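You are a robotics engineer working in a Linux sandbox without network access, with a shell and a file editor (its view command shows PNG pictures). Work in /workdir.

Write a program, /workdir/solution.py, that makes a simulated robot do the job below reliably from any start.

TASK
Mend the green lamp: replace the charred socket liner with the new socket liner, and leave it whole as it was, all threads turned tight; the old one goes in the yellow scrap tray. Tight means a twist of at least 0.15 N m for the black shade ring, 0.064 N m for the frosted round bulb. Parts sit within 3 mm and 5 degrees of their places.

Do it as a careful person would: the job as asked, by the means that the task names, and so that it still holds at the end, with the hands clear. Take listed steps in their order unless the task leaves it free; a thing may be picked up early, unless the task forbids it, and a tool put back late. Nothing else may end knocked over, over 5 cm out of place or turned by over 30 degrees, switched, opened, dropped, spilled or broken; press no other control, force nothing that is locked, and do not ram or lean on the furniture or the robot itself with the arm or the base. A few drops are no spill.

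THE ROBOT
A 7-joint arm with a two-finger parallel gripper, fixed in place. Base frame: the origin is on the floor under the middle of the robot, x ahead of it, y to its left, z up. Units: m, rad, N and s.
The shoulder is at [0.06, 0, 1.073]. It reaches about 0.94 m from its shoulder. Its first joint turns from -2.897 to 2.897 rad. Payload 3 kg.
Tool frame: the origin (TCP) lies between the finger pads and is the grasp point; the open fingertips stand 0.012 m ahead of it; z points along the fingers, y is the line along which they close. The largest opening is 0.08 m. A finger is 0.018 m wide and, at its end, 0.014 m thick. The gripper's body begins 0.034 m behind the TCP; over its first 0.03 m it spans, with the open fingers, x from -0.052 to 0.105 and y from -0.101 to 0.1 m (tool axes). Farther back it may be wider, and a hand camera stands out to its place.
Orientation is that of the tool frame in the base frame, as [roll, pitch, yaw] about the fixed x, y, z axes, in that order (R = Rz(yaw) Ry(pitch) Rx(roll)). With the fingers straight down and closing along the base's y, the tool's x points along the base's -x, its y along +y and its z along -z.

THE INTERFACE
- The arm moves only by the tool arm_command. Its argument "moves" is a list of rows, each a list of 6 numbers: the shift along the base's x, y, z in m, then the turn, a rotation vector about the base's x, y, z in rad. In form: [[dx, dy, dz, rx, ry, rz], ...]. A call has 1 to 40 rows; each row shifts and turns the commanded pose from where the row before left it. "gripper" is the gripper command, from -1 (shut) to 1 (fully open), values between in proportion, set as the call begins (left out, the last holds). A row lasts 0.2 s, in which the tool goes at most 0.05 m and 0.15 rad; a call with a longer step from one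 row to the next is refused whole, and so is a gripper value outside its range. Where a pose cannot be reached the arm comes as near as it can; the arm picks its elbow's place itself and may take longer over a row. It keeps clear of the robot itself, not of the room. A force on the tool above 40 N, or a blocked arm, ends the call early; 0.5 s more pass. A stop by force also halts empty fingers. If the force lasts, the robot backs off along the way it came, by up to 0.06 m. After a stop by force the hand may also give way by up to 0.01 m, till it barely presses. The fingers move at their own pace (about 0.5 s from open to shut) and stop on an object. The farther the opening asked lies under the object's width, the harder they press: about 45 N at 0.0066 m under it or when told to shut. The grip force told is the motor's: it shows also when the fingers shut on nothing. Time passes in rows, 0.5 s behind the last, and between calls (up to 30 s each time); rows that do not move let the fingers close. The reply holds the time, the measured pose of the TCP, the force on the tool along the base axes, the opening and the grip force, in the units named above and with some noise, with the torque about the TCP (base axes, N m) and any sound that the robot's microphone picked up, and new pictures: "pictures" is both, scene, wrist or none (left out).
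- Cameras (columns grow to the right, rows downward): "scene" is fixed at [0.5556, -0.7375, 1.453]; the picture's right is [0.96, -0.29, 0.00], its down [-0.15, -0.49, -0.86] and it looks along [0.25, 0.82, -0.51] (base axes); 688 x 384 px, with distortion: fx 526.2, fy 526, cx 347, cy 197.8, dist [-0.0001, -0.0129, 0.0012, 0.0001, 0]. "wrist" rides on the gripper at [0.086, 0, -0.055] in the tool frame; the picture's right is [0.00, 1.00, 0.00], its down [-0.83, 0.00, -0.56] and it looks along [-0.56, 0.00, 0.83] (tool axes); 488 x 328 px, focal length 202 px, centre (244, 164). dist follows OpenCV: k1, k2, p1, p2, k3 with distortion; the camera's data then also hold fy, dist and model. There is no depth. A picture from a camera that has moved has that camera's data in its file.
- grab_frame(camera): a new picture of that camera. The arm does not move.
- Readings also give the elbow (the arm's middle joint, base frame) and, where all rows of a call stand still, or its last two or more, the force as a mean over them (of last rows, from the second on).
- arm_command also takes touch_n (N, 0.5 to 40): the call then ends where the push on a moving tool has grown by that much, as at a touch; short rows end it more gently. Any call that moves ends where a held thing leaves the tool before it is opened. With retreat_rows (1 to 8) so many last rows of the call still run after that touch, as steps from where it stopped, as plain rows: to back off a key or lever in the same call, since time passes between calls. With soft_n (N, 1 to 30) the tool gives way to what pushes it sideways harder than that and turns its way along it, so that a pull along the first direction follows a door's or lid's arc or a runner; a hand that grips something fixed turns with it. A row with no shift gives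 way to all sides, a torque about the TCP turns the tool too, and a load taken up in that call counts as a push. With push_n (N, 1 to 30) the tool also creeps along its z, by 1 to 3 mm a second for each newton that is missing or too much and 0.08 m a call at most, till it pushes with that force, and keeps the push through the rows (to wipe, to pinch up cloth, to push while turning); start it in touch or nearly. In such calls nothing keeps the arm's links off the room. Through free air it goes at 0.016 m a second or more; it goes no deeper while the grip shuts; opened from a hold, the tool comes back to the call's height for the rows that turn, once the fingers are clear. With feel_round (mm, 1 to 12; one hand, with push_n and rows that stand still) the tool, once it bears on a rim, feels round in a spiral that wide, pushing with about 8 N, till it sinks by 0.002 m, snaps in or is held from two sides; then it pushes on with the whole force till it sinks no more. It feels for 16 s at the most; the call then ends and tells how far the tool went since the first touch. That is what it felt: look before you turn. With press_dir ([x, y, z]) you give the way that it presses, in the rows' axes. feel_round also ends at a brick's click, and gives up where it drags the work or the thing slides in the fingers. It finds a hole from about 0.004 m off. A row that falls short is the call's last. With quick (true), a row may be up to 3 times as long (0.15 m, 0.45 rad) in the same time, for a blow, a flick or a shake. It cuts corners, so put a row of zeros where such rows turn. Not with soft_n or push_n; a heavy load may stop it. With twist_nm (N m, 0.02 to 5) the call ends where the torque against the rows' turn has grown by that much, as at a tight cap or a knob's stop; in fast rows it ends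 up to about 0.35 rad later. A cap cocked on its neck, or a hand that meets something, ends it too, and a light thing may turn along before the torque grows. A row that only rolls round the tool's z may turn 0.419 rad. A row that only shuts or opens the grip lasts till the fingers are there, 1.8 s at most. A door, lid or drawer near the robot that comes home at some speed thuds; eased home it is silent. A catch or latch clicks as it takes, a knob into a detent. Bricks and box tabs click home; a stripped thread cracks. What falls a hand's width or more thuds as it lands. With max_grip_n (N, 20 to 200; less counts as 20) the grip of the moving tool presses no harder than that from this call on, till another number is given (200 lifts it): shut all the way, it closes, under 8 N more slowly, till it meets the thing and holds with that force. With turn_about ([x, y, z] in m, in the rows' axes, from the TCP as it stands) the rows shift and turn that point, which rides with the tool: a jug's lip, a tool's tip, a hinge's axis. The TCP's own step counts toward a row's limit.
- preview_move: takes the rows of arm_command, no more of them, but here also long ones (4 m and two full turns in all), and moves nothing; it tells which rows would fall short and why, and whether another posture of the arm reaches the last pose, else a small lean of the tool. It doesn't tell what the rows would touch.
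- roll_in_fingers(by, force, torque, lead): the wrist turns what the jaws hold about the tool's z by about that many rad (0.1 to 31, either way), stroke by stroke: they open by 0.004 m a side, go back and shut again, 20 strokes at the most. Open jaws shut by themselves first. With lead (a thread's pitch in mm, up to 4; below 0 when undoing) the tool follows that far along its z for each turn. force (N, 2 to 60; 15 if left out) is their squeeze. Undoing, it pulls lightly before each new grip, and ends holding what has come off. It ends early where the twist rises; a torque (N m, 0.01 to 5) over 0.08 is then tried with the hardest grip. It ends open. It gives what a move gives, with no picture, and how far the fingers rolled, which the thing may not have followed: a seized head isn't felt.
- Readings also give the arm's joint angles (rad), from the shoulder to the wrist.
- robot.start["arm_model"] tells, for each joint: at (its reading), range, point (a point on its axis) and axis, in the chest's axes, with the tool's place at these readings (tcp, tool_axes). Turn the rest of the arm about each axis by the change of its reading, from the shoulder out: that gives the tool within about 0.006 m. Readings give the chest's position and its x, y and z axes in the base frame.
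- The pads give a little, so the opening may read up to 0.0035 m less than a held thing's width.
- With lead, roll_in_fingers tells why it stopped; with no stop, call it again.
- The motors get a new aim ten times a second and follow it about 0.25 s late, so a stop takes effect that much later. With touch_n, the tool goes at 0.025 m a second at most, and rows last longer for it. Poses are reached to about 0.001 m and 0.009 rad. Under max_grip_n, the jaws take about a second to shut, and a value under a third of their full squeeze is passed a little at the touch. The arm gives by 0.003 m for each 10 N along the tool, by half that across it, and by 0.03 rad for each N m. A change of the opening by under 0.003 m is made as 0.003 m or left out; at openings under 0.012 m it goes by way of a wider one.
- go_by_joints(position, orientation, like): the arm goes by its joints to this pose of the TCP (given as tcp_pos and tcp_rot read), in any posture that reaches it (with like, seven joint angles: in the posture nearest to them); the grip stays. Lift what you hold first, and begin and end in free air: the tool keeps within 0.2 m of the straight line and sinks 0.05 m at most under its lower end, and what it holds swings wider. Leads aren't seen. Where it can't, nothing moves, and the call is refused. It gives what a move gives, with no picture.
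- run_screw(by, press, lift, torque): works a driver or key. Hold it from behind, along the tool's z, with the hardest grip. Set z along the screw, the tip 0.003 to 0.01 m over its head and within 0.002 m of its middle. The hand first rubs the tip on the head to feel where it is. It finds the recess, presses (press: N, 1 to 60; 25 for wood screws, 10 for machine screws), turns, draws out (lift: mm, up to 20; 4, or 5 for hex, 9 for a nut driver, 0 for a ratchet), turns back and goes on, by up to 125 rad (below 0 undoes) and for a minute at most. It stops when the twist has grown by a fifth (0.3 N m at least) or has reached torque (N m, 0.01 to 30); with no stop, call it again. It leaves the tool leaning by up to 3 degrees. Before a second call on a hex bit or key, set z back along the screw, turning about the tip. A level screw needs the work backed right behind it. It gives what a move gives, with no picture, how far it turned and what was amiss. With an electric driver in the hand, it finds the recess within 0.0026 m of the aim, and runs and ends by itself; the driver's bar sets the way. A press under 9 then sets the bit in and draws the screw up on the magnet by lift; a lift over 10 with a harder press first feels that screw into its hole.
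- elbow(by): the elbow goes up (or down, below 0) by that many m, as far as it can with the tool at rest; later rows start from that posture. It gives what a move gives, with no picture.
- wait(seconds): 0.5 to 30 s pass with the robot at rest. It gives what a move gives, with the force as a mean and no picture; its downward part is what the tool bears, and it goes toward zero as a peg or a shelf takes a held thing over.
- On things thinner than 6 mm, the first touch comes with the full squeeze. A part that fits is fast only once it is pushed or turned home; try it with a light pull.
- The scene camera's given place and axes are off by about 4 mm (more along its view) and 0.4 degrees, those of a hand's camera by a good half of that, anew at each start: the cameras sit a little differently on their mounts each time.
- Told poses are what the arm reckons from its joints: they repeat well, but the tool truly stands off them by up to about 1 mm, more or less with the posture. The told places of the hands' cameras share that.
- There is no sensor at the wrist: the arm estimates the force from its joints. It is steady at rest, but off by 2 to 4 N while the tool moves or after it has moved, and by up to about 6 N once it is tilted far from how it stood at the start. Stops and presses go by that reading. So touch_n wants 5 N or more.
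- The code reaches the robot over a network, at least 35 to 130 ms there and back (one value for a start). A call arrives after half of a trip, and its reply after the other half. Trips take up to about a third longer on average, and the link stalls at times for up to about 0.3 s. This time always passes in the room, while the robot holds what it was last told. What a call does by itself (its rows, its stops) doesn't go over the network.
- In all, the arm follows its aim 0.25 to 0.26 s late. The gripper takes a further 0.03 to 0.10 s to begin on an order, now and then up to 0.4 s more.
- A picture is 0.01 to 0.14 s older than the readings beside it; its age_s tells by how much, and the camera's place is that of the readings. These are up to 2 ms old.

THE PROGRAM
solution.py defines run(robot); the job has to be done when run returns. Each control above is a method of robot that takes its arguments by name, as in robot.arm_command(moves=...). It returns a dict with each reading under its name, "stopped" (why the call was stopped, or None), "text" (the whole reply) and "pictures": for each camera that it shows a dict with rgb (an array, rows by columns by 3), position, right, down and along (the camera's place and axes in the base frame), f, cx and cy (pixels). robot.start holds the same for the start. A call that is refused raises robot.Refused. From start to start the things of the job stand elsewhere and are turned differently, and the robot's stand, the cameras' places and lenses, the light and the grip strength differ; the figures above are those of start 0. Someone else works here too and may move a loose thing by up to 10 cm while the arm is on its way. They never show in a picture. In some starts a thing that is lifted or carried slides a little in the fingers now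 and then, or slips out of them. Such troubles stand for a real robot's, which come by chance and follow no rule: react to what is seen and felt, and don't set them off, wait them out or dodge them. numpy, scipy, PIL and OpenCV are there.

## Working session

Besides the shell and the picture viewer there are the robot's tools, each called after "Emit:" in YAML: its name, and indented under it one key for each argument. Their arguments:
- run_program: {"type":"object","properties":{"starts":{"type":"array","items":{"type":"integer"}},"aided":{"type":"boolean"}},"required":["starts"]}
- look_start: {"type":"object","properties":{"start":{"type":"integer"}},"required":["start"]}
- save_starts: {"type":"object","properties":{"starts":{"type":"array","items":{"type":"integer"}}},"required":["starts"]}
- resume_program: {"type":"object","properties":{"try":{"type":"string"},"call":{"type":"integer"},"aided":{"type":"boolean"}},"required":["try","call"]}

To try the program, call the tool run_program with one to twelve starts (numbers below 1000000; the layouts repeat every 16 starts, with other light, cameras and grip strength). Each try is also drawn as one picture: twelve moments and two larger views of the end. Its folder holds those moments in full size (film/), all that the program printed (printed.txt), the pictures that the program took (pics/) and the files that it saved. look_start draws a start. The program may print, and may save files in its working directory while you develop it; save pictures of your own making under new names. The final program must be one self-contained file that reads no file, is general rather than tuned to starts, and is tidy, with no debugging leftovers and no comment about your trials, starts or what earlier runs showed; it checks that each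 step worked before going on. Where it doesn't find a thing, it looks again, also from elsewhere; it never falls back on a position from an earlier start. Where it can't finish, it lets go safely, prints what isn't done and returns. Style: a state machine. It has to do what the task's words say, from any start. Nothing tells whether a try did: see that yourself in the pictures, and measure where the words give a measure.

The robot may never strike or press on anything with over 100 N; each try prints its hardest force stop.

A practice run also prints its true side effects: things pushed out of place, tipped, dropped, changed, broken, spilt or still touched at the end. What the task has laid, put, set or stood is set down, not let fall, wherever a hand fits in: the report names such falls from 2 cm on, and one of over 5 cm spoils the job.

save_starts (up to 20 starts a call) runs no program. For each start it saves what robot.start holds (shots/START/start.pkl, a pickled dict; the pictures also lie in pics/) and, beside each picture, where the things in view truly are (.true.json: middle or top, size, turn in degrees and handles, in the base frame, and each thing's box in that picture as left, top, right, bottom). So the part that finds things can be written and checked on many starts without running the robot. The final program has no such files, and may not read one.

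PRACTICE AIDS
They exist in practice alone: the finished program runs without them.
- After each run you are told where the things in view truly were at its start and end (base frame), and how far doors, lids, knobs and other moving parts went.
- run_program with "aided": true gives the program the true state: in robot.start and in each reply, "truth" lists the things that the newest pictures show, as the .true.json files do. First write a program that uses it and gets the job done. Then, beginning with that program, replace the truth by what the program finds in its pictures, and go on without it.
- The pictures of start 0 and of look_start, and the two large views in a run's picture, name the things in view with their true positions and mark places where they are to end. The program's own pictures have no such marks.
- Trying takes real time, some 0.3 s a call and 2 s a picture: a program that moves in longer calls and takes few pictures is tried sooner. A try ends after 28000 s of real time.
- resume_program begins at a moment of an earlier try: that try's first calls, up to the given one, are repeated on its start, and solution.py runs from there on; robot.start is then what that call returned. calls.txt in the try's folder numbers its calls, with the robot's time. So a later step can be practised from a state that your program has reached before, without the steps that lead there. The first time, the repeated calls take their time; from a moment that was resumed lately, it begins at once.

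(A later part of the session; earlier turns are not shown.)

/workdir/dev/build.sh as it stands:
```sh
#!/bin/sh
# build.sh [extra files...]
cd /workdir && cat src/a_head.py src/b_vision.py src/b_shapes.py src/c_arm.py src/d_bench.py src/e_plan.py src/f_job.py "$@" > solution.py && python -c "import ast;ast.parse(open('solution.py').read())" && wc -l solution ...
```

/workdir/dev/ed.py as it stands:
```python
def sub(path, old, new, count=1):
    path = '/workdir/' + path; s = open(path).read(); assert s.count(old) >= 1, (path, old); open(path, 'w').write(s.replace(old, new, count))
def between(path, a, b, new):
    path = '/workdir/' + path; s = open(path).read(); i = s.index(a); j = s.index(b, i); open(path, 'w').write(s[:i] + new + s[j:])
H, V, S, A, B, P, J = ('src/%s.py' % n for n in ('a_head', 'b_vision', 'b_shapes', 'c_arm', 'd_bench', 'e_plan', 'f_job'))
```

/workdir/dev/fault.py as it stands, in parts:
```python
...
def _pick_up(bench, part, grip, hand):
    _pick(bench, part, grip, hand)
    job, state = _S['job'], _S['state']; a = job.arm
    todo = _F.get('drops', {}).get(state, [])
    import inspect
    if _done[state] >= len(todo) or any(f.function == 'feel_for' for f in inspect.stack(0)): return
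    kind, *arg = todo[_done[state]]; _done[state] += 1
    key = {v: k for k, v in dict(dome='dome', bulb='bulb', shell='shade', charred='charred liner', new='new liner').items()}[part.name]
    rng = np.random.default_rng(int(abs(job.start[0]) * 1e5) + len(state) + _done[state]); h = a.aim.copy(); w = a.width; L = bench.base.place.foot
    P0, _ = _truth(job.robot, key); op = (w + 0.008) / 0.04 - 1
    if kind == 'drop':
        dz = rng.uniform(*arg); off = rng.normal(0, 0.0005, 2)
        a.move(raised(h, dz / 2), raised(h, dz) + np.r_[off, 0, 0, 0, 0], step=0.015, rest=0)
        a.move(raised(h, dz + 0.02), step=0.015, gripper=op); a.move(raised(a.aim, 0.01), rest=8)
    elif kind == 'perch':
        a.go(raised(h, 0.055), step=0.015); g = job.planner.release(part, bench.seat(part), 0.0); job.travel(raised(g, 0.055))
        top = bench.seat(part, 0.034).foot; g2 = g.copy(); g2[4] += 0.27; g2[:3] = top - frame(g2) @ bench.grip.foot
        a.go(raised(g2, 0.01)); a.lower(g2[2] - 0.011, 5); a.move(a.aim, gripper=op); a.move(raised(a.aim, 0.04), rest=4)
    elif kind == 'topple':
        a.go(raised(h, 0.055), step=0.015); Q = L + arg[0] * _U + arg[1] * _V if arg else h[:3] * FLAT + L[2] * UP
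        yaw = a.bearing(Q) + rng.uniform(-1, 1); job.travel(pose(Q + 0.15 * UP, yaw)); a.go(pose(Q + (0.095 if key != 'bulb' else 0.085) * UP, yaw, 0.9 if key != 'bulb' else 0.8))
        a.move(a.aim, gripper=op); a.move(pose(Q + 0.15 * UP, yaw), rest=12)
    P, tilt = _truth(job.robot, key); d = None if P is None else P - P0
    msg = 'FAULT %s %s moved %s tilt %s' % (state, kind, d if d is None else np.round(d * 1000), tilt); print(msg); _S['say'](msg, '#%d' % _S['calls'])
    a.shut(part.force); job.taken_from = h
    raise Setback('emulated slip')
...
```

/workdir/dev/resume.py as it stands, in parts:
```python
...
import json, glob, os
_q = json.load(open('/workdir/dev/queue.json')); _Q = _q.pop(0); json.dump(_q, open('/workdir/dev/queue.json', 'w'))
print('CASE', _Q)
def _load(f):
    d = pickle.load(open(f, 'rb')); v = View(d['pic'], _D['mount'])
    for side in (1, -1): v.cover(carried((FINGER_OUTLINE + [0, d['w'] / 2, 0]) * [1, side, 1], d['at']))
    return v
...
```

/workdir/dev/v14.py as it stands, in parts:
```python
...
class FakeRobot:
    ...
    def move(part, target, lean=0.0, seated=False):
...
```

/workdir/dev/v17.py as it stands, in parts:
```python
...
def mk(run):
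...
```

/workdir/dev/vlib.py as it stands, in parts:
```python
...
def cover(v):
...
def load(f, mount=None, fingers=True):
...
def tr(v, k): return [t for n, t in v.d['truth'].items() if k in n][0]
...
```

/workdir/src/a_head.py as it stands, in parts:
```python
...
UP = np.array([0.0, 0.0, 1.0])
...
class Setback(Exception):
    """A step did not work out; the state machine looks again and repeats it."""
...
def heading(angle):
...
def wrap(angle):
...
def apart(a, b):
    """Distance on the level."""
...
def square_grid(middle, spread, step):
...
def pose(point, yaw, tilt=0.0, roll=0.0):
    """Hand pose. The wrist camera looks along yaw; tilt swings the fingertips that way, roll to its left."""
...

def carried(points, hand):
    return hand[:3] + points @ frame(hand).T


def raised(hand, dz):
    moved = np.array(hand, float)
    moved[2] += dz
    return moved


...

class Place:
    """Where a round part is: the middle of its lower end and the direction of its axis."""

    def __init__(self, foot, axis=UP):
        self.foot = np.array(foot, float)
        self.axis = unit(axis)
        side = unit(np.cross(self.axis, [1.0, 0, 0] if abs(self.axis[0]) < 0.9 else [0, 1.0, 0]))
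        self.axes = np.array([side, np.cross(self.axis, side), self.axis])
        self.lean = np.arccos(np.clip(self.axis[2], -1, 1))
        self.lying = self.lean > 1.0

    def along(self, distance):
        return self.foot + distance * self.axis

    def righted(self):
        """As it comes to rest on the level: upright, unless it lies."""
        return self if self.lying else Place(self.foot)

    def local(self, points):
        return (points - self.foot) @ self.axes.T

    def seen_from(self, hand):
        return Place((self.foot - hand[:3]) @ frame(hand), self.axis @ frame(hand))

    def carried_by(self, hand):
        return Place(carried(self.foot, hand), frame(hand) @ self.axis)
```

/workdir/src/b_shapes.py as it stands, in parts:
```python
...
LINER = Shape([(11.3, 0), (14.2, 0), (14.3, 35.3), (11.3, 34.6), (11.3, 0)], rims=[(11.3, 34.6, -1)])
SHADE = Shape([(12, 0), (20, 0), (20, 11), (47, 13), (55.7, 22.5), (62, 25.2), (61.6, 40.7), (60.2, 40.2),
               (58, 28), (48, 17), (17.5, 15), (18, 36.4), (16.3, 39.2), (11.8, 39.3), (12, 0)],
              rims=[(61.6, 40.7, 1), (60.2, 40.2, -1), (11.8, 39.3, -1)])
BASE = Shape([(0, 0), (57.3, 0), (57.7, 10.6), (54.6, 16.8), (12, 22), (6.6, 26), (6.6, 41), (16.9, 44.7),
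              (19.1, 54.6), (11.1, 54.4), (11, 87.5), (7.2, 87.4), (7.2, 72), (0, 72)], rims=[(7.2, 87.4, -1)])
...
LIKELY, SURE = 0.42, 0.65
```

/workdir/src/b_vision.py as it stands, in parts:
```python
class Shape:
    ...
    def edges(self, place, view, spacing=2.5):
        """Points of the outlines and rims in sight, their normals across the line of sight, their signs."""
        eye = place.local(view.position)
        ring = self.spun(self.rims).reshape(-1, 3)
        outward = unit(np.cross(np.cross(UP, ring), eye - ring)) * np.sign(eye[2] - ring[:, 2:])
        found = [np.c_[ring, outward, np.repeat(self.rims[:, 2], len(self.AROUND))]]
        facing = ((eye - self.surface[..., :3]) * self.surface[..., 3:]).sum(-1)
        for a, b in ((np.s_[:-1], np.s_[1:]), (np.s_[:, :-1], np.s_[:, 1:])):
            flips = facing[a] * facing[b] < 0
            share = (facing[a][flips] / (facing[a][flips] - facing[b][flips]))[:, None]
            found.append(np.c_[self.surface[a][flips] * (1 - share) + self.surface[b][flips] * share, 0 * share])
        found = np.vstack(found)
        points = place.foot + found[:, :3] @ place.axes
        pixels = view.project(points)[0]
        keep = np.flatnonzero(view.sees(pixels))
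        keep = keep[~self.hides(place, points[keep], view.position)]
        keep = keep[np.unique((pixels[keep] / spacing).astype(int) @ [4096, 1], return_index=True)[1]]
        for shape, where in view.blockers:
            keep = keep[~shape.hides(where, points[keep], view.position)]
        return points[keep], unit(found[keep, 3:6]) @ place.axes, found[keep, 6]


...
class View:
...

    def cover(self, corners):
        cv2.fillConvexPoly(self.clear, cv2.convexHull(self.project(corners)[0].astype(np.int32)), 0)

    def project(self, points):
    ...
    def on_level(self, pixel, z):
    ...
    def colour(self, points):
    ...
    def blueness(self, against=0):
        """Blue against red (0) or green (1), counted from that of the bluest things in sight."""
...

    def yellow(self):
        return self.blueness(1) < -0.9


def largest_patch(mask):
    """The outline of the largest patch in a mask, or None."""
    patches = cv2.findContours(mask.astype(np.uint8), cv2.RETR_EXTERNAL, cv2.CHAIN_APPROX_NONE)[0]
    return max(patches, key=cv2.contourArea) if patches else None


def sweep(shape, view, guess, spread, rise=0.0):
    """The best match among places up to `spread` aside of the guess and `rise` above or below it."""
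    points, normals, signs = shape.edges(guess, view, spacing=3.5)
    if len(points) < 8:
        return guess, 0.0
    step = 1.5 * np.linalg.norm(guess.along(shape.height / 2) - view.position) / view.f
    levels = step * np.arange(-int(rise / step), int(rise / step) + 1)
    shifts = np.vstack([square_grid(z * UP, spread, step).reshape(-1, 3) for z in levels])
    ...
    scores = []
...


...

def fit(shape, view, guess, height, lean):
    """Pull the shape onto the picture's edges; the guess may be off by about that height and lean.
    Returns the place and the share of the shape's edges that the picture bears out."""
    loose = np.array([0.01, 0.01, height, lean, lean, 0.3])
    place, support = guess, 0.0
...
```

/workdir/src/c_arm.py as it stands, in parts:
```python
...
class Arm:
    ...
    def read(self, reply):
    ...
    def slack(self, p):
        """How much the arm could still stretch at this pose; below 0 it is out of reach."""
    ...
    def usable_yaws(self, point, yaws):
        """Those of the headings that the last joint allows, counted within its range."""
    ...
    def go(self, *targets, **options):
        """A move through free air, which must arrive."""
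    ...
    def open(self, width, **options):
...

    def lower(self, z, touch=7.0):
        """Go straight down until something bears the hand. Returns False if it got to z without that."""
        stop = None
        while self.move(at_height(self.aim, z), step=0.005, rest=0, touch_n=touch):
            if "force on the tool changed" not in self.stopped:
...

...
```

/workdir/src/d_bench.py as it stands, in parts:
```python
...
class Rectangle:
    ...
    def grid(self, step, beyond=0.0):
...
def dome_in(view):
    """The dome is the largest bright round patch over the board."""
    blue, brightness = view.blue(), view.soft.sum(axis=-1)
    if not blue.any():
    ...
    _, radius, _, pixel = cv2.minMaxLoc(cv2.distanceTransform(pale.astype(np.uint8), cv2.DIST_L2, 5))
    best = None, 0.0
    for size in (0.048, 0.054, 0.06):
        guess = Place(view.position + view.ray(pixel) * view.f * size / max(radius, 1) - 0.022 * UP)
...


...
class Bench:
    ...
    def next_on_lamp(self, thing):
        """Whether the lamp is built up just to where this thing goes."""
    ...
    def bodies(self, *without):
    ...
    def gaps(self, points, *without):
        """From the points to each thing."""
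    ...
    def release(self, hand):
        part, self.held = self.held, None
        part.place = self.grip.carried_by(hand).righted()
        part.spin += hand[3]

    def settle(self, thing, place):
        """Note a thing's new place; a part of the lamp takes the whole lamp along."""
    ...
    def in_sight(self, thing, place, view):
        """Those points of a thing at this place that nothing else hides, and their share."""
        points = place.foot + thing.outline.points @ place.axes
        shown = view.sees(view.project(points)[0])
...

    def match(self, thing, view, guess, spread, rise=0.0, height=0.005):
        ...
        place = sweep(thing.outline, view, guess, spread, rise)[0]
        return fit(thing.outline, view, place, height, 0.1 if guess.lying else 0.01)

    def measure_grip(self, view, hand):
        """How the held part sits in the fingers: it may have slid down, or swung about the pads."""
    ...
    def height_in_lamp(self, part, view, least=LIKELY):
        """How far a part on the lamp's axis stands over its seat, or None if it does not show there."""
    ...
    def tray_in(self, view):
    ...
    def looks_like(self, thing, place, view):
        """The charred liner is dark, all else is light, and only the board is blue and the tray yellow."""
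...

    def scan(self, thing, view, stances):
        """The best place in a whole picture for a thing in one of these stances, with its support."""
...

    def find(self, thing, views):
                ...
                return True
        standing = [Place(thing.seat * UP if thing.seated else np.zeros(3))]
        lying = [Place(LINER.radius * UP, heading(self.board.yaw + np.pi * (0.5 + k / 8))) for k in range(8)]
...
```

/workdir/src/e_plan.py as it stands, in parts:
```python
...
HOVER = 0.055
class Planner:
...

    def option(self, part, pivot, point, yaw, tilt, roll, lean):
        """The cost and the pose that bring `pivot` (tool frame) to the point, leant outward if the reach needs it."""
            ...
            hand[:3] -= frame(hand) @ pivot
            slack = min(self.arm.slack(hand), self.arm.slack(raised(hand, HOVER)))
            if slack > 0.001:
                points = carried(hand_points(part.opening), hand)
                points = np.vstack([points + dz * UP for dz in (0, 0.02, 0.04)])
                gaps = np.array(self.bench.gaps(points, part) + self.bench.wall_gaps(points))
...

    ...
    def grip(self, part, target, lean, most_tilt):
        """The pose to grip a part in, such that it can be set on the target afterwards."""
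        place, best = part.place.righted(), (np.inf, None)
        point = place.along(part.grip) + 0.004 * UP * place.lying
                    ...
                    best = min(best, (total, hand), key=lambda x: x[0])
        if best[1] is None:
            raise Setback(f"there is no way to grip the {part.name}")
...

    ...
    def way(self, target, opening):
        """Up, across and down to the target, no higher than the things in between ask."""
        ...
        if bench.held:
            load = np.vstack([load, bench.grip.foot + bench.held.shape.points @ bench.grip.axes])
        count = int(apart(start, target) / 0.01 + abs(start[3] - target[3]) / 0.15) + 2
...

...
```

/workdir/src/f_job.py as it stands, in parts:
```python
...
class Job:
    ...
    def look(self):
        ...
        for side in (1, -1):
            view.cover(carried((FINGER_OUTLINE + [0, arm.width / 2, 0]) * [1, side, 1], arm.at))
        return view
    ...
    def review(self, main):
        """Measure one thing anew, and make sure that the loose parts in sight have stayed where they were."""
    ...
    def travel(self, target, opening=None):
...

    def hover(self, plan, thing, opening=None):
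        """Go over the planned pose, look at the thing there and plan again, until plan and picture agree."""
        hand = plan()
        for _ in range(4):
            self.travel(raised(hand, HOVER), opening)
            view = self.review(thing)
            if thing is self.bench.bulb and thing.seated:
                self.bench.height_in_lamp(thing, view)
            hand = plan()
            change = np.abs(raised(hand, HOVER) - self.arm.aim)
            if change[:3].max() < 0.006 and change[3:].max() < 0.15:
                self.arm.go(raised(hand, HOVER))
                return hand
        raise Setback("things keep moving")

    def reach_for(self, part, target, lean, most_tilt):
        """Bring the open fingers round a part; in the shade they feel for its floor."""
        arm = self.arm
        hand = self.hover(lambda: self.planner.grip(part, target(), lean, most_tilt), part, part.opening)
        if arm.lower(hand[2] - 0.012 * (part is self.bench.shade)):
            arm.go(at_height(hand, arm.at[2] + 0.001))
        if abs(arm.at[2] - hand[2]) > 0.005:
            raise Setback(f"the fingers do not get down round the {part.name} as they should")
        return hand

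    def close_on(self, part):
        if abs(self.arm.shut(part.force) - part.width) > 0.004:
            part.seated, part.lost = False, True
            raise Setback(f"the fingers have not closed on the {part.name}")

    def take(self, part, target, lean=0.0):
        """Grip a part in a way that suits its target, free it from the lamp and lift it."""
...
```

View /workdir/dev/v.png

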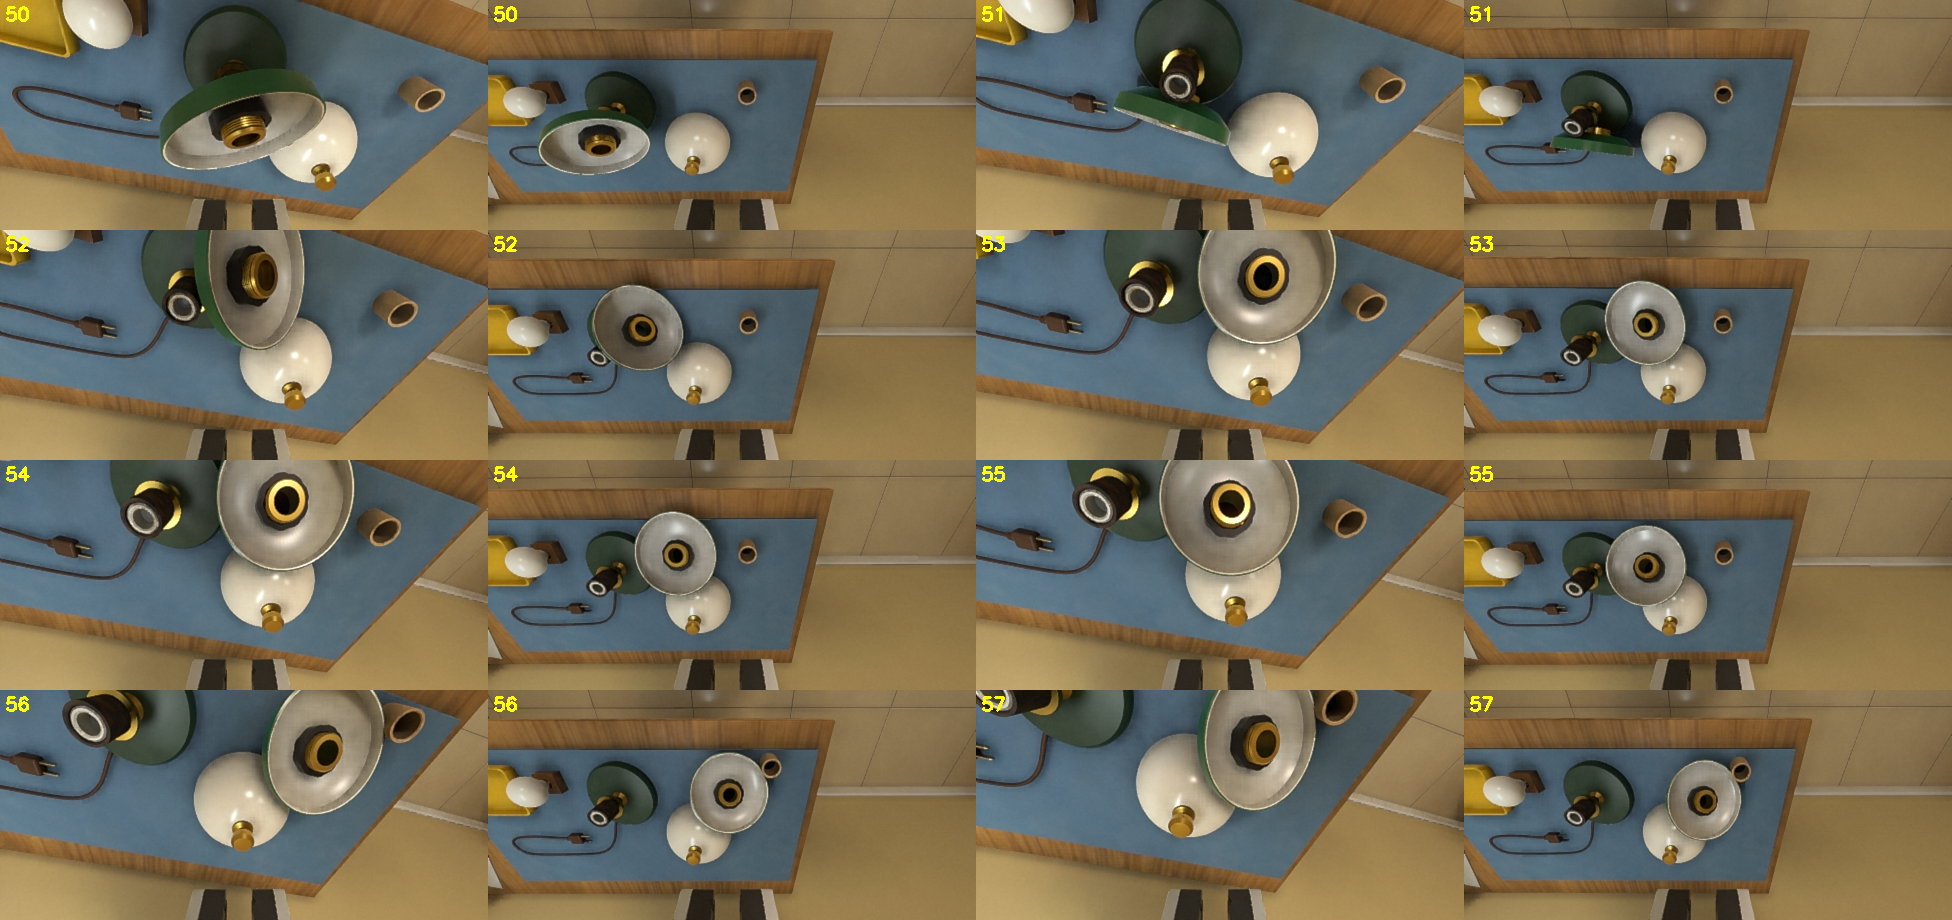

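```bash
cd /workdir && cp -r src dev/src_bak2 && python - <<'E'
import sys; sys.path.insert(0,'dev')
from ed import *
between(H, 'def raised(', 'class Place', '''def raised(hand, distance, way=UP):
    return hand + np.r_[distance * way, 0.0, 0.0, 0.0]


def at_height(hand, z, way=UP):
    return raised(hand, (z - hand[2]) / way[2], way)


''')
sub(H, '''    """Where a round part is: the middle of its lower end and the direction of its axis."""
''', '''    """Where a round part is: the middle of its lower end and the direction of its axis.
    `open_side` is the direction from which the fingers get to it."""
''')
sub(H, '''        self.lying = self.lean > 1.0
''', '''        self.upright, self.lying = self.lean < 0.06, self.lean > 1.1
        self.open_side = UP if self.upright or self.lying else self.axis
''')
sub(V, '''    def yellow(self):
        return self.blueness(1) < -0.9
''', '''    def yellow(self):
        return self.blueness(1) < -0.9

    def pale(self):
        """What stands before the board, is brighter than it and has no strong colour."""
        blue, brightness = self.blue(), self.soft.sum(axis=-1)
        mask = np.zeros_like(self.clear)
        if blue.any():
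            cv2.fillConvexPoly(mask, cv2.convexHull(largest_patch(blue)), 1)
            mask &= ~blue & ~self.yellow() & (brightness > np.median(brightness[blue]))
        return mask
''')
sub(V, '''    def cover(self, corners):
        cv2.fillConvexPoly(self.clear, cv2.convexHull(self.project(corners)[0].astype(np.int32)), 0)
''', '''    def blank(self, mask, points):
        """Clear the mask within the outline of these points."""
        cv2.fillConvexPoly(mask, cv2.convexHull(self.project(points)[0].clip(-9999, 9999).astype(np.int32)), 0)
''')
sub(J, "view.cover(carried(", "view.blank(view.clear, carried(")
sub('dev/vlib.py', "v.cover(carried(", "v.blank(v.clear, carried(")
sub('dev/resume.py', "v.cover(carried(", "v.blank(v.clear, carried(")
between(B, '    blue, brightness = view.blue(), view.soft', '    best = None, 0.0\n    for size', '''    _, radius, _, pixel = cv2.minMaxLoc(cv2.distanceTransform(view.pale(), cv2.DIST_L2, 5))
''')
sub(B, "0.1 if guess.lying else 0.01)\n\n    def measure_grip", "0.01 if guess.upright else 0.1)\n\n    def measure_grip")
between(B, '    def scan(', 'zzzz' if False else '        standing = [Place(thing.seat', '''    def guesses(self, thing, stances):
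        """Places all over the board for a thing in these stances."""
        return [Place(point + stance.foot, stance.axis) for point in self.board.grid(self.TILE, 0.02)
                for stance in stances]

    def tumbled(self, view):
        """Places for a shade that leans on something, or on top of the lamp. It shows as a stray pale patch."""
        pale = view.pale()
        for part in (self.dome, self.bulb):
            if not part.lost:
                view.blank(pale, part.place.spread(part.shape.points))
        patch, places = largest_patch(pale), []
        if patch is None:
            return places
        pixel = cv2.minEnclosingCircle(patch)[0]
        for x, y, _ in square_grid(np.zeros(3), 0.81, 0.16).reshape(-1, 3):
            if np.hypot(x, y) < 0.85:
                stance = Place(np.zeros(3), [x, y, np.sqrt(1 - x * x - y * y)])
                top = stance.along(SHADE.height)
                resting = view.on_level(pixel, self.level + top[2] - stance.spread(SHADE.points)[:, 2].min())
                perched = view.on_level(pixel, self.level + top[2] + BASE.height - 0.003)
                places.append(Place(resting - top, stance.axis))
                if apart(perched - top, self.base.place.foot) < 0.04:
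                    places.append(Place(perched - top, stance.axis))
        return places

    def scan(self, thing, view, guesses):
        """The best place for a thing round about these guesses, with its support."""
        view.blockers = self.bodies(*(part for part in self.things if part.seated and thing.seated))
        hits = [sweep(thing.outline, view, guess, 0.55 * self.TILE) for guess in guesses]
        best = None, 0.0
        for guess, _ in sorted(hits, key=lambda x: -x[1])[:8]:
            place, support = fit(thing.outline, view, guess, thing.play, 0.01 if guess.upright else 0.1)
            if guess.lying:
                support -= 0.1 + (min(self.gaps(place.foot + thing.shape.points @ place.axes, self.tray)) < -0.004)
            if support > max(best[1], SURE) and self.looks_like(thing, place, view):
                best = place, support
        return best

    def find(self, thing, views):
        """Look for a lost thing in these pictures: back on the lamp, or anywhere on the board.
        A liner may lie; its ends are alike, so the nearer one counts as its top."""
        if self.next_on_lamp(thing) and thing.shape is not LINER:
            thing.seated = any(self.height_in_lamp(thing, view, SURE) is not None for view in views)
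            if thing.seated:
                return True
''')
sub(H, '''    def seen_from(self, hand):''', '''    def spread(self, points):
        return self.foot + points @ self.axes

    def seen_from(self, hand):''')
E
cat > dev/v20.py <<'E'
from v17 import *
def restore(B, v):
    for t in B.things:
        foot_, axis, t.seated, t.lost = v.d['beliefs'][t.name]; t.place = Place(foot_, axis)
ims = []
for src, files in (('048_start57', sorted(glob.glob('/workdir/runs/05[0-7]_start57/*.pkl'))), ('048_start59', ['/workdir/runs/048_start59/%d_shade_off.pkl' % n for n in range(18, 31)])):
    B = mk(src)
    for f in files:
        v = load(f); restore(B, v); B.shade.lost = True; t0 = time.time()
        g = B.tumbled(v); p, s = B.scan(B.shade, v, g); t = tr(v, 'shell')
        print(v.name, len(g), '%.1fs' % (time.time() - t0), 'true tilt', t['tilt'], 'sup %.2f' % s, p and (np.round((p.along(0.0195) - t['centre']) * 1000, 1), round(np.degrees(p.lean), 1), p.axis))
E
cd dev && python v20.py
```

```text
start57/01_shade_off 169 30.4s true tilt 33 sup 0.73 (array([ 1. , -0.4, -1.3]), np.float64(32.7), array([-0.  ,  0.54,  0.84]))
start57/02_shade_off 166 8.5s true tilt 33 sup 0.80 (array([ 1.5,  0.2, -2.3]), np.float64(32.4), array([-0.01,  0.54,  0.84]))
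start57/03_shade_off 168 6.7s true tilt 33 sup 0.83 (array([ 1.2, -0.4, -1.2]), np.float64(32.7), array([-0.01,  0.54,  0.84]))
start57/01_shade_off 168 34.0s true tilt 50 sup 0.00 None
start57/02_shade_off 89 3.5s true tilt 50 sup 0.00 None
start57/03_shade_off 140 5.8s true tilt 50 sup 0.00 None
start57/01_shade_off 92 13.0s true tilt 50 sup 0.88 (array([ 1. , -0.4, -0.3]), np.float64(49.7), array([-0.75,  0.12,  0.65]))
start57/02_shade_off 91 4.2s true tilt 50 sup 0.72 (array([ 1.4, -0.1, -1.4]), np.float64(49.2), array([-0.75,  0.12,  0.65]))
start57/03_shade_off 89 3.6s true tilt 50 sup 0.00 None
start57/01_shade_off 89 11.1s true tilt 18 sup 0.93 (array([-0.1,  0.6, -1.1]), np.float64(18.0), array([-0.15, -0.27,  0.95]))
start57/02_shade_off 89 4.3s true tilt 18 sup 0.85 (array([ 0. , -0.7,  1. ]), np.float64(19.2), array([-0.17, -0.28,  0.94]))
start57/03_shade_off 89 3.7s true tilt 18 sup 0.76 (array([ 0.1, -0.1,  0.2]), np.float64(19.2), array([-0.19, -0.27,  0.94]))
start57/01_shade_off 89 11.8s true tilt 21 sup 0.89 (array([ 1. ,  0.2, -1. ]), np.float64(21.4), array([-0.25, -0.26,  0.93]))
start57/02_shade_off 89 4.4s true tilt 21 sup 0.80 (array([ 0.6, -0.2, -0.8]), np.float64(19.6), array([-0.22, -0.25,  0.94]))
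start57/03_shade_off 89 4.1s true tilt 21 sup 0.79 (array([0.7, 0. , 0.3]), np.float64(23.2), array([-0.29, -0.27,  0.92]))
start57/01_shade_off 89 13.4s true tilt 33 sup 0.91 (array([ 0. , -0.1, -1.8]), np.float64(33.1), array([-0.36, -0.41,  0.84]))
start57/02_shade_off 89 3.9s true tilt 33 sup 0.78 (array([-0.3,  0.1, -2.3]), np.float64(31.9), array([-0.32, -0.42,  0.85]))
start57/03_shade_off 89 4.7s true tilt 33 sup 0.77 (array([-0.1, -0.3, -0.6]), np.float64(33.1), array([-0.37, -0.4 ,  0.84]))
start57/01_shade_off 89 12.5s true tilt 20 sup 0.00 None
start57/02_shade_off 89 3.9s true tilt 20 sup 0.81 (array([ 0.5,  0.3, -0.7]), np.float64(20.5), array([-0.34, -0.1 ,  0.94]))
start57/03_shade_off 89 5.0s true tilt 20 sup 0.80 (array([-0.4, -0.4,  1.5]), np.float64(18.6), array([-0.31, -0.08,  0.95]))
start57/01_shade_off 89 12.7s true tilt 30 sup 0.00 None
start57/02_shade_off 89 3.2s true tilt 30 sup 0.75 (array([ 0.3, -0.1, -0.9]), np.float64(30.4), array([-0.51,  0.02,  0.86]))
start57/03_shade_off 89 4.3s true tilt 30 sup 0.77 (array([ 0.3, -0. , -0.5]), np.float64(30.7), array([-0.51,  0.  ,  0.86]))
start59/18_shade_off 89 13.6s true tilt 12 sup 0.95 (array([-0.5,  0.6, -2.1]), np.float64(11.9), array([-0.17, -0.11,  0.98]))
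start59/19_shade_off 89 4.1s true tilt 12 sup 0.88 (array([-0.1,  0.5, -2.7]), np.float64(13.7), array([-0.2 , -0.12,  0.97]))
start59/20_shade_off 89 4.2s true tilt 12 sup 0.85 (array([ 0. ,  0.3, -0.1]), np.float64(12.5), array([-0.17, -0.13,  0.98]))
start59/21_shade_off 95 4.3s true tilt 12 sup 0.82 (array([ 0.4,  1.6, -0.2]), np.float64(12.1), array([-0.17, -0.13,  0.98]))
start59/22_shade_off 89 4.0s true tilt 12 sup 0.00 None
start59/23_shade_off 89 5.6s true tilt 12 sup 0.93 (array([ 0. ,  1.1, -3.1]), np.float64(11.3), array([-0.17, -0.1 ,  0.98]))
start59/24_shade_off 104 52.1s true tilt 12 sup 0.00 None
start59/25_shade_off 100 5.1s true tilt 12 sup 0.77 (array([ 0. ,  0.9, -0.9]), np.float64(12.1), array([-0.16, -0.14,  0.98]))
start59/26_shade_off 138 5.2s true tilt 12 sup 0.70 (array([ 0.8,  1.4, -1. ]), np.float64(11.7), array([-0.16, -0.13,  0.98]))
start59/27_shade_off 95 4.1s true tilt 12 sup 0.83 (array([ 0.6,  1.6, -0.6]), np.float64(12.1), array([-0.17, -0.13,  0.98]))
start59/28_shade_off 89 4.4s true tilt 12 sup 0.85 (array([-0.4,  0.5, -0. ]), np.float64(11.9), array([-0.16, -0.13,  0.98]))
start59/29_shade_off 89 3.9s true tilt 12 sup 0.85 (array([ 0.1,  0.3, -2.7]), np.float64(12.9), array([-0.2 , -0.11,  0.97]))
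start59/30_shade_off 89 4.6s true tilt 12 sup 0.98 (array([-0.8, -0.1, -2.2]), np.float64(11.1), array([-0.16, -0.1 ,  0.98]))
```

```bash
cd /workdir && python - <<'E'
import sys; sys.path.insert(0,'dev')
from ed import *
between(B, '    def guesses(', '    def tumbled(', '''    def guesses(self, thing, view, lying):
        """Places all over the board. A liner's ends are alike, so the nearer end of a lying one counts as its top."""
        stances = [Place(thing.seat * UP if thing.seated else np.zeros(3))]
        if lying:
            stances = [Place(LINER.radius * UP, heading(self.board.yaw + np.pi * (0.5 + k / 8))) for k in range(8)]
        places = [Place(point + stance.foot, stance.axis)
                  for point in self.board.grid(self.TILE, 0.02) for stance in stances]
        return places + (self.tumbled(view) if thing is self.shade and not thing.seated else [])

''')
s = open('/workdir/' + B).read(); i = s.index('    def scan(')
s = s[:i] + '''    def scan(self, thing, view, lying):
        """The best place for a thing in a whole picture, with its support.
        Much looks a little like a lying liner, so that needs more support, and room of its own."""
        if thing is self.tray:
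            place = self.tray_in(view)
            return place, float(place is not None)
        view.blockers = self.bodies(*(part for part in self.things if part.seated and thing.seated))
        hits = [sweep(thing.outline, view, guess, 0.55 * self.TILE) for guess in self.guesses(thing, view, lying)]
        best = None, SURE + 0.1 * lying
        for guess, _ in sorted(hits, key=lambda x: -x[1])[:8]:
            place, support = fit(thing.outline, view, guess, thing.play)
            crowded = lying and min(self.gaps(place.spread(thing.shape.points), self.tray)) < -0.004
            if support > best[1] and not crowded and self.looks_like(thing, place, view):
                best = place, support
        return best if best[0] else (None, 0.0)

    def find(self, thing, views):
        """Look for a lost thing in these pictures: back on the lamp, or anywhere on the board."""
        if self.next_on_lamp(thing) and thing.shape is not LINER:
            thing.seated = any(self.height_in_lamp(thing, view, SURE) is not None for view in views)
            if thing.seated:
                return True
        for lying in (False, True) if thing.shape is LINER else (False,):
            place, _ = max((self.scan(thing, view, lying) for view in views), key=lambda x: x[1])
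            if place:
                self.settle(thing, place)
                return True
        return False
'''
open('/workdir/' + B, 'w').write(s)
sub(B, "return fit(thing.outline, view, place, height, 0.01 if guess.upright else 0.1)", "return fit(thing.outline, view, place, height)")
sub(B, "points = place.foot + thing.outline.points @ place.axes", "points = place.spread(thing.outline.points)")
sub(V, '''def fit(shape, view, guess, height, lean):
    """Pull the shape onto the picture's edges; the guess may be off by about that height and lean.
    Returns the place and the share of the shape's edges that the picture bears out."""
''', '''def fit(shape, view, guess, height, lean=None):
    """Pull the shape onto the picture's edges; the guess may be off by about that height and lean.
    Returns the place and the share of the shape's edges that the picture bears out."""
    lean = lean or (0.01 if guess.upright else 0.1)
''')
sub(V, "points = place.foot + found[:, :3] @ place.axes", "points = place.spread(found[:, :3])")
sub(V, "step = 1.5 * np.linalg.norm(guess.along(shape.height / 2) - view.position) / view.f", "step = max(1.5 * np.linalg.norm(guess.along(shape.height / 2) - view.position) / view.f, spread / 20)")
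sub(P, "bench.grip.foot + bench.held.shape.points @ bench.grip.axes", "bench.grip.spread(bench.held.shape.points)")
# planner
sub(P, "def option(self, part, pivot, point, yaw, tilt, roll, lean):", "def option(self, part, pivot, point, yaw, tilt, roll, lean, way=UP):")
sub(P, "self.arm.slack(raised(hand, HOVER)))", "self.arm.slack(raised(hand, HOVER, way)))")
sub(P, "[points + dz * UP for dz in (0, 0.02, 0.04)]", "[points + back * way for back in (0, 0.02, 0.04)]")
between(P, "        place, best = part.place.righted()", "        if best[1] is None", '''        place, best = Place(part.place.foot) if part.place.upright else part.place, (np.inf, None)
        point, way, choices = place.along(part.grip), place.open_side, [self.YAWS]
        if not place.upright:
            point, most_tilt = point + 0.002 * UP, 0.3
        if place.lying:
            point, most_tilt = point + 0.002 * UP, 0.7
            choices = np.arctan2(place.axis[1], place.axis[0]) + np.array([[0], [np.pi]])
        for yaws, tilt in product(choices, sorted(np.arange(-most_tilt, most_tilt + 0.01, 0.1), key=abs)):
            awkward = abs(tilt) + 0.3 * (tilt < -0.01)
            if awkward >= best[0]:
                continue
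            grip = place.seen_from(pose(point, *attitude(way, yaws[0], tilt)))
            releases = self.releases(part, grip, target, lean)
            for yaw in self.arm.usable_yaws(point, yaws):
                cost, hand = self.option(part, np.zeros(3), point, *attitude(way, yaw, tilt), 0.04, way)
                for more, end in releases if hand is not None else ():
                    total = awkward + cost + more + 0.5 * abs(wrap(part.spin + end[3] - hand[3]))
                    best = min(best, (total, hand), key=lambda x: x[0])
''')
sub(H, '''def carried(points, hand):''', '''def attitude(axis, yaw, tilt):
    """Yaw, tilt and roll of a hand that is tilted by that much against an axis, with its pads parallel to it."""
    x, y, z = axis @ heading(yaw), axis @ heading(yaw + np.pi / 2), axis[2]
    tilt += np.arctan2(-x, z)
    return yaw, tilt, np.arctan2(-y, z * np.cos(tilt) - x * np.sin(tilt))


def carried(points, hand):''')
sub(A, '''    def lower(self, z, touch=7.0):
        """Go straight down until something bears the hand. Returns False if it got to z without that."""
        stop = None
        while self.move(at_height(self.aim, z), step=0.005, rest=0, touch_n=touch):''', '''    def lower(self, z, way=UP):
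        """Go down along that line until something bears the hand. Returns False if it got to z without that."""
        stop = None
        while self.move(at_height(self.aim, z, way), step=0.005, rest=0, touch_n=7.0):''')
sub('dev/fault.py', "a.lower(g2[2] - 0.011, 5)", "a.lower(g2[2] - 0.011)")
between(J, '    def hover(', '    def close_on', '''    def hover(self, plan, thing, opening=None):
        """Go over the planned pose, look at the thing there and plan again, until plan and picture agree."""
        def planned():
            pose_there = plan()
            return pose_there, raised(pose_there, HOVER, thing.place.open_side if thing else UP)

        hand, over = planned()
        for _ in range(4):
            self.travel(over, opening)
            view = self.review(thing)
            if thing is self.bench.bulb and thing.seated:
                self.bench.height_in_lamp(thing, view)
            hand, over = planned()
            change = np.abs(over - self.arm.aim)
            if change[:3].max() < 0.006 and change[3:].max() < 0.15:
                self.arm.go(over)
                return hand
        raise Setback("things keep moving")

    def reach_for(self, part, target, lean, most_tilt):
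        """Bring the open fingers round a part; in an upright shade they feel for its floor."""
        arm = self.arm
        hand = self.hover(lambda: self.planner.grip(part, target(), lean, most_tilt), part, part.opening)
        way = part.place.open_side
        if arm.lower(hand[2] - 0.012 * (part is self.bench.shade and part.place.upright), way):
            arm.go(at_height(hand, arm.at[2] + 0.001, way))
        if abs(arm.at[2] - hand[2]) > 0.005:
            raise Setback(f"the fingers do not get down round the {part.name} as they should")
        return hand

''')
sub(H, '''    def righted(self):
        """As it comes to rest on the level: upright, unless it lies."""
        return self if self.lying else Place(self.foot)

''', '')
sub(B, '''        part, self.held = self.held, None
        part.place = self.grip.carried_by(hand).righted()
''', '''        """Note the held part as let go; it rights itself unless it lies."""
        part, place, self.held = self.held, self.grip.carried_by(hand), None
        part.place = place if place.lying else Place(place.foot)
''')
import json
json.dump([dict(run='048_start57', look=17, slips=[d]) for d in (0.003,0.045,0.06,0.09,0.11,0.15,0.03)], open('/workdir/dev/queue.json','w'))
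E
grep -n "righted\|cover(" src/*.py dev/v14.py dev/resume.py dev/fault.py; sh dev/build.sh dev/hook.py dev/resume.py; cd dev; python v14.py 1000 1004 | cut -c1-170
```

```text
src/f_job.py:349:    def recover(self):
src/f_job.py:391:                job.recover()
1427 solution.py
1000 r=0.635 bearing 0.55 liner [-132.  -93.  -11.]
   dome   to [-177.   25.] pick [-0.03 -0.    0.  ] gap 22 slack 166 | put [-0.31  0.    0.  ] gap 30 slack 160 spin 0.00 top 259 t 0.3 0.2
   bulb   to [115. -25.] pick [ 1.54  0.   -0.  ] gap 24 slack 170 | put [1.73 0.   0.  ] gap 4 slack 153 spin -0.00 top 180 t 0.1 0.1
   shade  to [-68. 134.] pick [ 0.23  0.   -0.  ] gap 16 slack 169 | put [0.11 0.   0.  ] gap 24 slack 43 spin 0.00 top 139 t 0.3 0.1
      gaps liner-dome 51 liner-shade 160 dome-shade 30
   charre to [218. -10.] pick [-0.42 -0.    0.  ] gap 7 slack 168 | put [-0.11  0.    0.  ] gap 5 slack 89 spin 0.00 top 131 t 1.1 0.0
   new li to [0. 0.] pick [ 0.16 -0.   -0.  ] gap 5 slack 268 | put [0.37 0.   0.  ] gap 9 slack 168 spin 0.00 top 131 t 0.9 0.1
   shade  to [0. 0.] pick [ 0.24  0.   -0.  ] gap 23 slack 43 | put [0.37 0.   0.  ] gap 16 slack 169 spin 0.00 top 139 t 0.1 0.0
   bulb   to [0. 0.] pick [ 1.73 -0.   -0.  ] gap 4 slack 153 | put [1.54 0.   0.  ] gap 24 slack 170 spin 0.00 top 180 t 0.1 0.0
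   dome   to [0. 0.] pick [ 1.26 -0.   -0.  ] gap 28 slack 160 | put [1.54 0.   0.  ] gap 22 slack 166 spin 0.00 top 259 t 0.1 0.0
1004 r=0.792 bearing 0.53 liner [-221.  -38.    0.]
   dome   to [-137.   55.] pick [-0.01  0.2   0.  ] gap 21 slack 50 | put [-0.19  0.2   0.  ] gap 19 slack 17 spin 0.00 top 259 t 0.3 0.1
   bulb   to [115. -25.] pick [ 1.56  0.   -0.  ] gap 24 slack 12 | put [ 1.71 -0.   -0.02] gap 4 slack 1 spin 0.00 top 180 t 0.1 0.1
   shade  to [-296.   35.] pick [ 0.38  0.1  -0.  ] gap 16 slack 30 | put [0.01 0.1  0.  ] gap 18 slack 9 spin 0.00 top 139 t 0.2 0.1
      gaps liner-dome 49 liner-shade 29 dome-shade 36
   charre to [218. -10.] pick [-0.53  0.4   0.  ] gap 7 slack 70 | put [-0.28  0.42  0.01] gap 4 slack 1 spin 0.00 top 131 t 1.5 0.1
   new li to [0. 0.] pick [ 0.1  0.2 -0. ] gap 14 slack 103 | put [0.38 0.2  0.  ] gap 8 slack 46 spin 0.00 top 131 t 0.7 0.0
   shade  to [0. 0.] pick [ 0.01  0.1  -0.  ] gap 18 slack 9 | put [0.38 0.1  0.  ] gap 16 slack 30 spin 0.00 top 139 t 0.1 0.0
   bulb   to [0. 0.] pick [ 1.71 -0.01 -0.04] gap 4 slack 4 | put [ 1.56  0.   -0.04] gap 23 slack 20 spin 0.00 top 180 t 0.1 0.0
   dome   to [0. 0.] pick [ 0.07  0.2  -0.  ] gap 17 slack 17 | put [0.25 0.2  0.  ] gap 21 slack 49 spin 0.00 top 259 t 0.3 0.0
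```

Emit:
resume_program:
  try: "048_start57"
  call: 59
  aided: true

```text
start 57: the program ran to its end; ended at 246 s after 25 calls; force stops 0; side effects: none; picture: runs/058_start57/film.png
truly, at the start (base frame, m): new socket liner middle [0.462, 0.572, 0.768], turned 55.0 degrees; green enamel shade middle [0.636, 0.438, 0.831], turned -45.0 degrees; opal lamp dome middle [0.636, 0.438, 0.886], turned -45.0 degrees; yellow scrap tray top [0.783, 0.277, 0.755], turned 45.0 degrees
truly, at the end (base frame, m): new socket liner middle [0.462, 0.572, 0.768], turned 55.0 degrees; green enamel shade middle [0.471, 0.696, 0.777], turned -62.0 degrees; opal lamp dome middle [0.598, 0.582, 0.798], turned -45.0 degrees; brass socket shell middle [0.471, 0.696, 0.77], turned -62.0 degrees; black shade ring middle [0.471, 0.696, 0.772], turned -62.0 degrees; frosted round bulb middle [0.699, 0.339, 0.789], turned 135.0 degrees; charred socket liner middle [0.637, 0.439, 0.822], turned -62.0 degrees; yellow scrap tray top [0.783, 0.277, 0.755], turned 45.0 degrees; lamp repair board middle [0.682, 0.499, 0.754], turned -45.0 degrees; green lamp base middle [0.636, 0.438, 0.795], turned -45.0 degrees; brown lamp plug middle [0.781, 0.424, 0.758], turned 45.0 degrees
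CASE {'run': '048_start57', 'look': 17, 'slips': [0.003]}
LANDED brass socket shell [-0.01   0.009  0.1  ] tilt 33 hand [-0.008  0.002]
t=190 Trying to pull the shell off, with shade and ring: a move was stopped: the held thing left the tool (emulated)
t=195 shade_off searched shade: [0.632 0.446 0.864] -> [0.637 0.44  0.833] lean 0.57
The lamp is mended, and the charred liner is in the scrap tray.
t=246 calls 25 pics 5
```

Emit:
resume_program:
  try: "048_start57"
  call: 59
  aided: true

```text
start 57: the program ran to its end; ended at 253 s after 28 calls; force stops 0; side effects: none; picture: runs/059_start57/film.png
truly, at the start (base frame, m): new socket liner middle [0.462, 0.572, 0.768], turned 55.0 degrees; green enamel shade middle [0.636, 0.438, 0.831], turned -45.0 degrees; opal lamp dome middle [0.636, 0.438, 0.886], turned -45.0 degrees; yellow scrap tray top [0.783, 0.277, 0.755], turned 45.0 degrees
truly, at the end (base frame, m): new socket liner middle [0.462, 0.572, 0.768], turned 55.0 degrees; green enamel shade middle [0.471, 0.694, 0.777], turned -102.0 degrees; opal lamp dome middle [0.598, 0.582, 0.798], turned -45.0 degrees; brass socket shell middle [0.471, 0.694, 0.77], turned -102.0 degrees; black shade ring middle [0.471, 0.694, 0.772], turned -102.0 degrees; frosted round bulb middle [0.699, 0.339, 0.789], turned 135.0 degrees; charred socket liner middle [0.637, 0.438, 0.822], turned -30.0 degrees; yellow scrap tray top [0.783, 0.277, 0.755], turned 45.0 degrees; lamp repair board middle [0.682, 0.499, 0.754], turned -45.0 degrees; green lamp base middle [0.636, 0.438, 0.795], turned -45.0 degrees; brown lamp plug middle [0.781, 0.424, 0.758], turned 45.0 degrees
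CASE {'run': '048_start57', 'look': 17, 'slips': [0.045]}
LANDED brass socket shell [-0.045 -0.031  0.043] tilt 48 hand [-0.049  0.01 ]
t=191 Trying to pull the shell off, with shade and ring: a move was stopped: the held thing left the tool (emulated)
t=212 shade_off searched shade: [0.609 0.481 0.863] -> [0.598 0.451 0.779] lean 0.83
The lamp is mended, and the charred liner is in the scrap tray.
t=253 calls 28 pics 6
```

Emit:
resume_program:
  try: "048_start57"
  call: 59
  aided: true

```text
start 57: the program ran to its end; ended at 237 s after 25 calls; force stops 0; side effects: none; picture: runs/060_start57/film.png
truly, at the start (base frame, m): new socket liner middle [0.462, 0.572, 0.768], turned 55.0 degrees; green enamel shade middle [0.636, 0.438, 0.831], turned -45.0 degrees; opal lamp dome middle [0.636, 0.438, 0.886], turned -45.0 degrees; yellow scrap tray top [0.783, 0.277, 0.755], turned 45.0 degrees
truly, at the end (base frame, m): new socket liner middle [0.462, 0.572, 0.768], turned 55.0 degrees; green enamel shade middle [0.472, 0.695, 0.777], turned -9.0 degrees; opal lamp dome middle [0.599, 0.583, 0.798], turned -45.0 degrees; brass socket shell middle [0.472, 0.695, 0.77], turned -9.0 degrees; black shade ring middle [0.472, 0.695, 0.772], turned -9.0 degrees; frosted round bulb middle [0.699, 0.339, 0.789], turned 135.0 degrees; charred socket liner middle [0.637, 0.438, 0.822], turned -43.0 degrees; yellow scrap tray top [0.783, 0.277, 0.755], turned 45.0 degrees; lamp repair board middle [0.682, 0.499, 0.754], turned -45.0 degrees; green lamp base middle [0.636, 0.438, 0.795], turned -45.0 degrees; brown lamp plug middle [0.781, 0.424, 0.758], turned 45.0 degrees
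CASE {'run': '048_start57', 'look': 17, 'slips': [0.06]}
LANDED brass socket shell [-0.101 -0.022  0.024] tilt 21 hand [-0.065  0.014]
t=191 Trying to pull the shell off, with shade and ring: a move was stopped: the held thing left the tool (emulated)
t=195 shade_off searched shade: [0.601 0.494 0.864] -> [0.554 0.5   0.756] lean 0.37
The lamp is mended, and the charred liner is in the scrap tray.
t=237 calls 25 pics 5
```

Emit:
resume_program:
  try: "048_start57"
  call: 59
  aided: true

```text
start 57: the program ran to its end; ended at 237 s after 26 calls; force stops 0; side effects: none; picture: runs/061_start57/film.png
truly, at the start (base frame, m): new socket liner middle [0.462, 0.572, 0.768], turned 55.0 degrees; green enamel shade middle [0.636, 0.438, 0.831], turned -45.0 degrees; opal lamp dome middle [0.636, 0.438, 0.886], turned -45.0 degrees; yellow scrap tray top [0.783, 0.277, 0.755], turned 45.0 degrees
truly, at the end (base frame, m): new socket liner middle [0.462, 0.572, 0.768], turned 55.0 degrees; green enamel shade middle [0.473, 0.695, 0.777], turned -24.0 degrees; opal lamp dome middle [0.599, 0.582, 0.798], turned -45.0 degrees; brass socket shell middle [0.473, 0.695, 0.77], turned -24.0 degrees; black shade ring middle [0.473, 0.695, 0.772], turned -24.0 degrees; frosted round bulb middle [0.699, 0.339, 0.789], turned 135.0 degrees; charred socket liner middle [0.636, 0.438, 0.822], turned -45.0 degrees; yellow scrap tray top [0.783, 0.277, 0.755], turned 45.0 degrees; lamp repair board middle [0.682, 0.499, 0.754], turned -45.0 degrees; green lamp base middle [0.636, 0.438, 0.795], turned -45.0 degrees; brown lamp plug middle [0.781, 0.424, 0.758], turned 45.0 degrees
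CASE {'run': '048_start57', 'look': 17, 'slips': [0.09]}
LANDED brass socket shell [-0.101 -0.009  0.03 ] tilt 31 hand [-0.093  0.02 ]
t=191 Trying to pull the shell off, with shade and ring: a move was stopped: the held thing left the tool (emulated)
t=195 shade_off searched shade: [0.585 0.519 0.864] -> [0.565 0.511 0.763] lean 0.54
The lamp is mended, and the charred liner is in the scrap tray.
t=237 calls 26 pics 5
```

Emit:
resume_program:
  try: "048_start57"
  call: 59
  aided: true

```text
start 57: the program ran to its end; ended at 600 s after 115 calls; force stops 0; side effects: none; picture: runs/062_start57/film.png
truly, at the start (base frame, m): new socket liner middle [0.462, 0.572, 0.768], turned 55.0 degrees; green enamel shade middle [0.636, 0.438, 0.831], turned -45.0 degrees; opal lamp dome middle [0.636, 0.438, 0.886], turned -45.0 degrees; yellow scrap tray top [0.783, 0.277, 0.755], turned 45.0 degrees
truly, at the end (base frame, m): new socket liner middle [0.419, 0.573, 0.772], turned 43.0 degrees; green enamel shade middle [0.496, 0.572, 0.782], turned 6.0 degrees; opal lamp dome middle [0.599, 0.583, 0.798], turned -45.0 degrees; brass socket shell middle [0.498, 0.573, 0.776], turned 6.0 degrees; black shade ring middle [0.497, 0.573, 0.777], turned 7.0 degrees; frosted round bulb middle [0.699, 0.339, 0.789], turned 135.0 degrees; charred socket liner middle [0.636, 0.438, 0.822], turned -45.0 degrees; yellow scrap tray top [0.783, 0.277, 0.755], turned 45.0 degrees; green lamp base middle [0.636, 0.438, 0.795], turned -45.0 degrees; lamp repair board middle [0.682, 0.499, 0.754], turned -45.0 degrees
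74 0.536 0.863] -> [0.505 0.575 0.758] lean 0.39
t=240 shade_off searched new liner: [0.462 0.573 0.75 ] -> [0.414 0.575 0.75 ] lean 0.00
t=254 shade_off searched new liner: [0.414 0.575 0.75 ] -> [0.414 0.575 0.75 ] lean 0.00
t=270 shade_off searched new liner: [0.414 0.575 0.75 ] -> [0.414 0.575 0.75 ] lean 0.00
t=286 shade_off searched new liner: [0.414 0.575 0.75 ] -> [0.415 0.575 0.749] lean 0.00
t=286 Trying to pull the shell off, with shade and ring: things keep moving
t=304 shade_off searched new liner: [0.415 0.575 0.749] -> [0.414 0.575 0.75 ] lean 0.00
t=320 shade_off searched new liner: [0.414 0.575 0.75 ] -> [0.415 0.575 0.75 ] lean 0.00
t=336 shade_off searched new liner: [0.415 0.575 0.75 ] -> [0.415 0.575 0.75 ] lean 0.00
t=352 shade_off searched new liner: [0.415 0.575 0.75 ] -> [0.414 0.575 0.749] lean 0.00
t=352 Trying to pull the shell off, with shade and ring: things keep moving
t=371 shade_off searched new liner: [0.414 0.575 0.749] -> [0.415 0.576 0.749] lean 0.00
t=388 shade_off searched new liner: [0.415 0.576 0.749] -> [0.414 0.575 0.749] lean 0.00
t=404 shade_off searched new liner: [0.414 0.575 0.749] -> [0.415 0.575 0.75 ] lean 0.00
t=418 shade_off searched new liner: [0.415 0.575 0.75 ] -> [0.415 0.575 0.749] lean 0.00
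t=418 Trying to pull the shell off, with shade and ring: things keep moving
t=437 shade_off searched new liner: [0.415 0.575 0.749] -> [0.415 0.575 0.75 ] lean 0.00
t=453 shade_off searched new liner: [0.415 0.575 0.75 ] -> [0.415 0.575 0.75 ] lean 0.00
t=470 shade_off searched new liner: [0.415 0.575 0.75 ] -> [0.414 0.575 0.75 ] lean 0.00
t=485 shade_off searched new liner: [0.414 0.575 0.75 ] -> [0.414 0.575 0.749] lean 0.00
t=485 Trying to pull the shell off, with shade and ring: things keep moving
t=503 shade_off searched new liner: [0.414 0.575 0.749] -> [0.414 0.575 0.75 ] lean 0.00
t=562 shade_off searched new liner: [0.414 0.575 0.75 ] -> [0.413 0.574 0.75 ] lean 0.00
t=579 shade_off searched new liner: [0.413 0.574 0.75 ] -> [0.415 0.576 0.749] lean 0.00
t=595 shade_off searched new liner: [0.415 0.576 0.749] -> [0.414 0.574 0.751] lean 0.00
t=595 Trying to pull the shell off, with shade and ring: things keep moving
Not done: pull the shell off, with shade and ring; put the charred liner in the scrap tray; fit the new liner; put the shell back, with shade and ring; press the shell home and tighten the ring; screw the bulb in tight; put the dome back; check the lamp and the tray
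t=600 calls 115 pics 48
```

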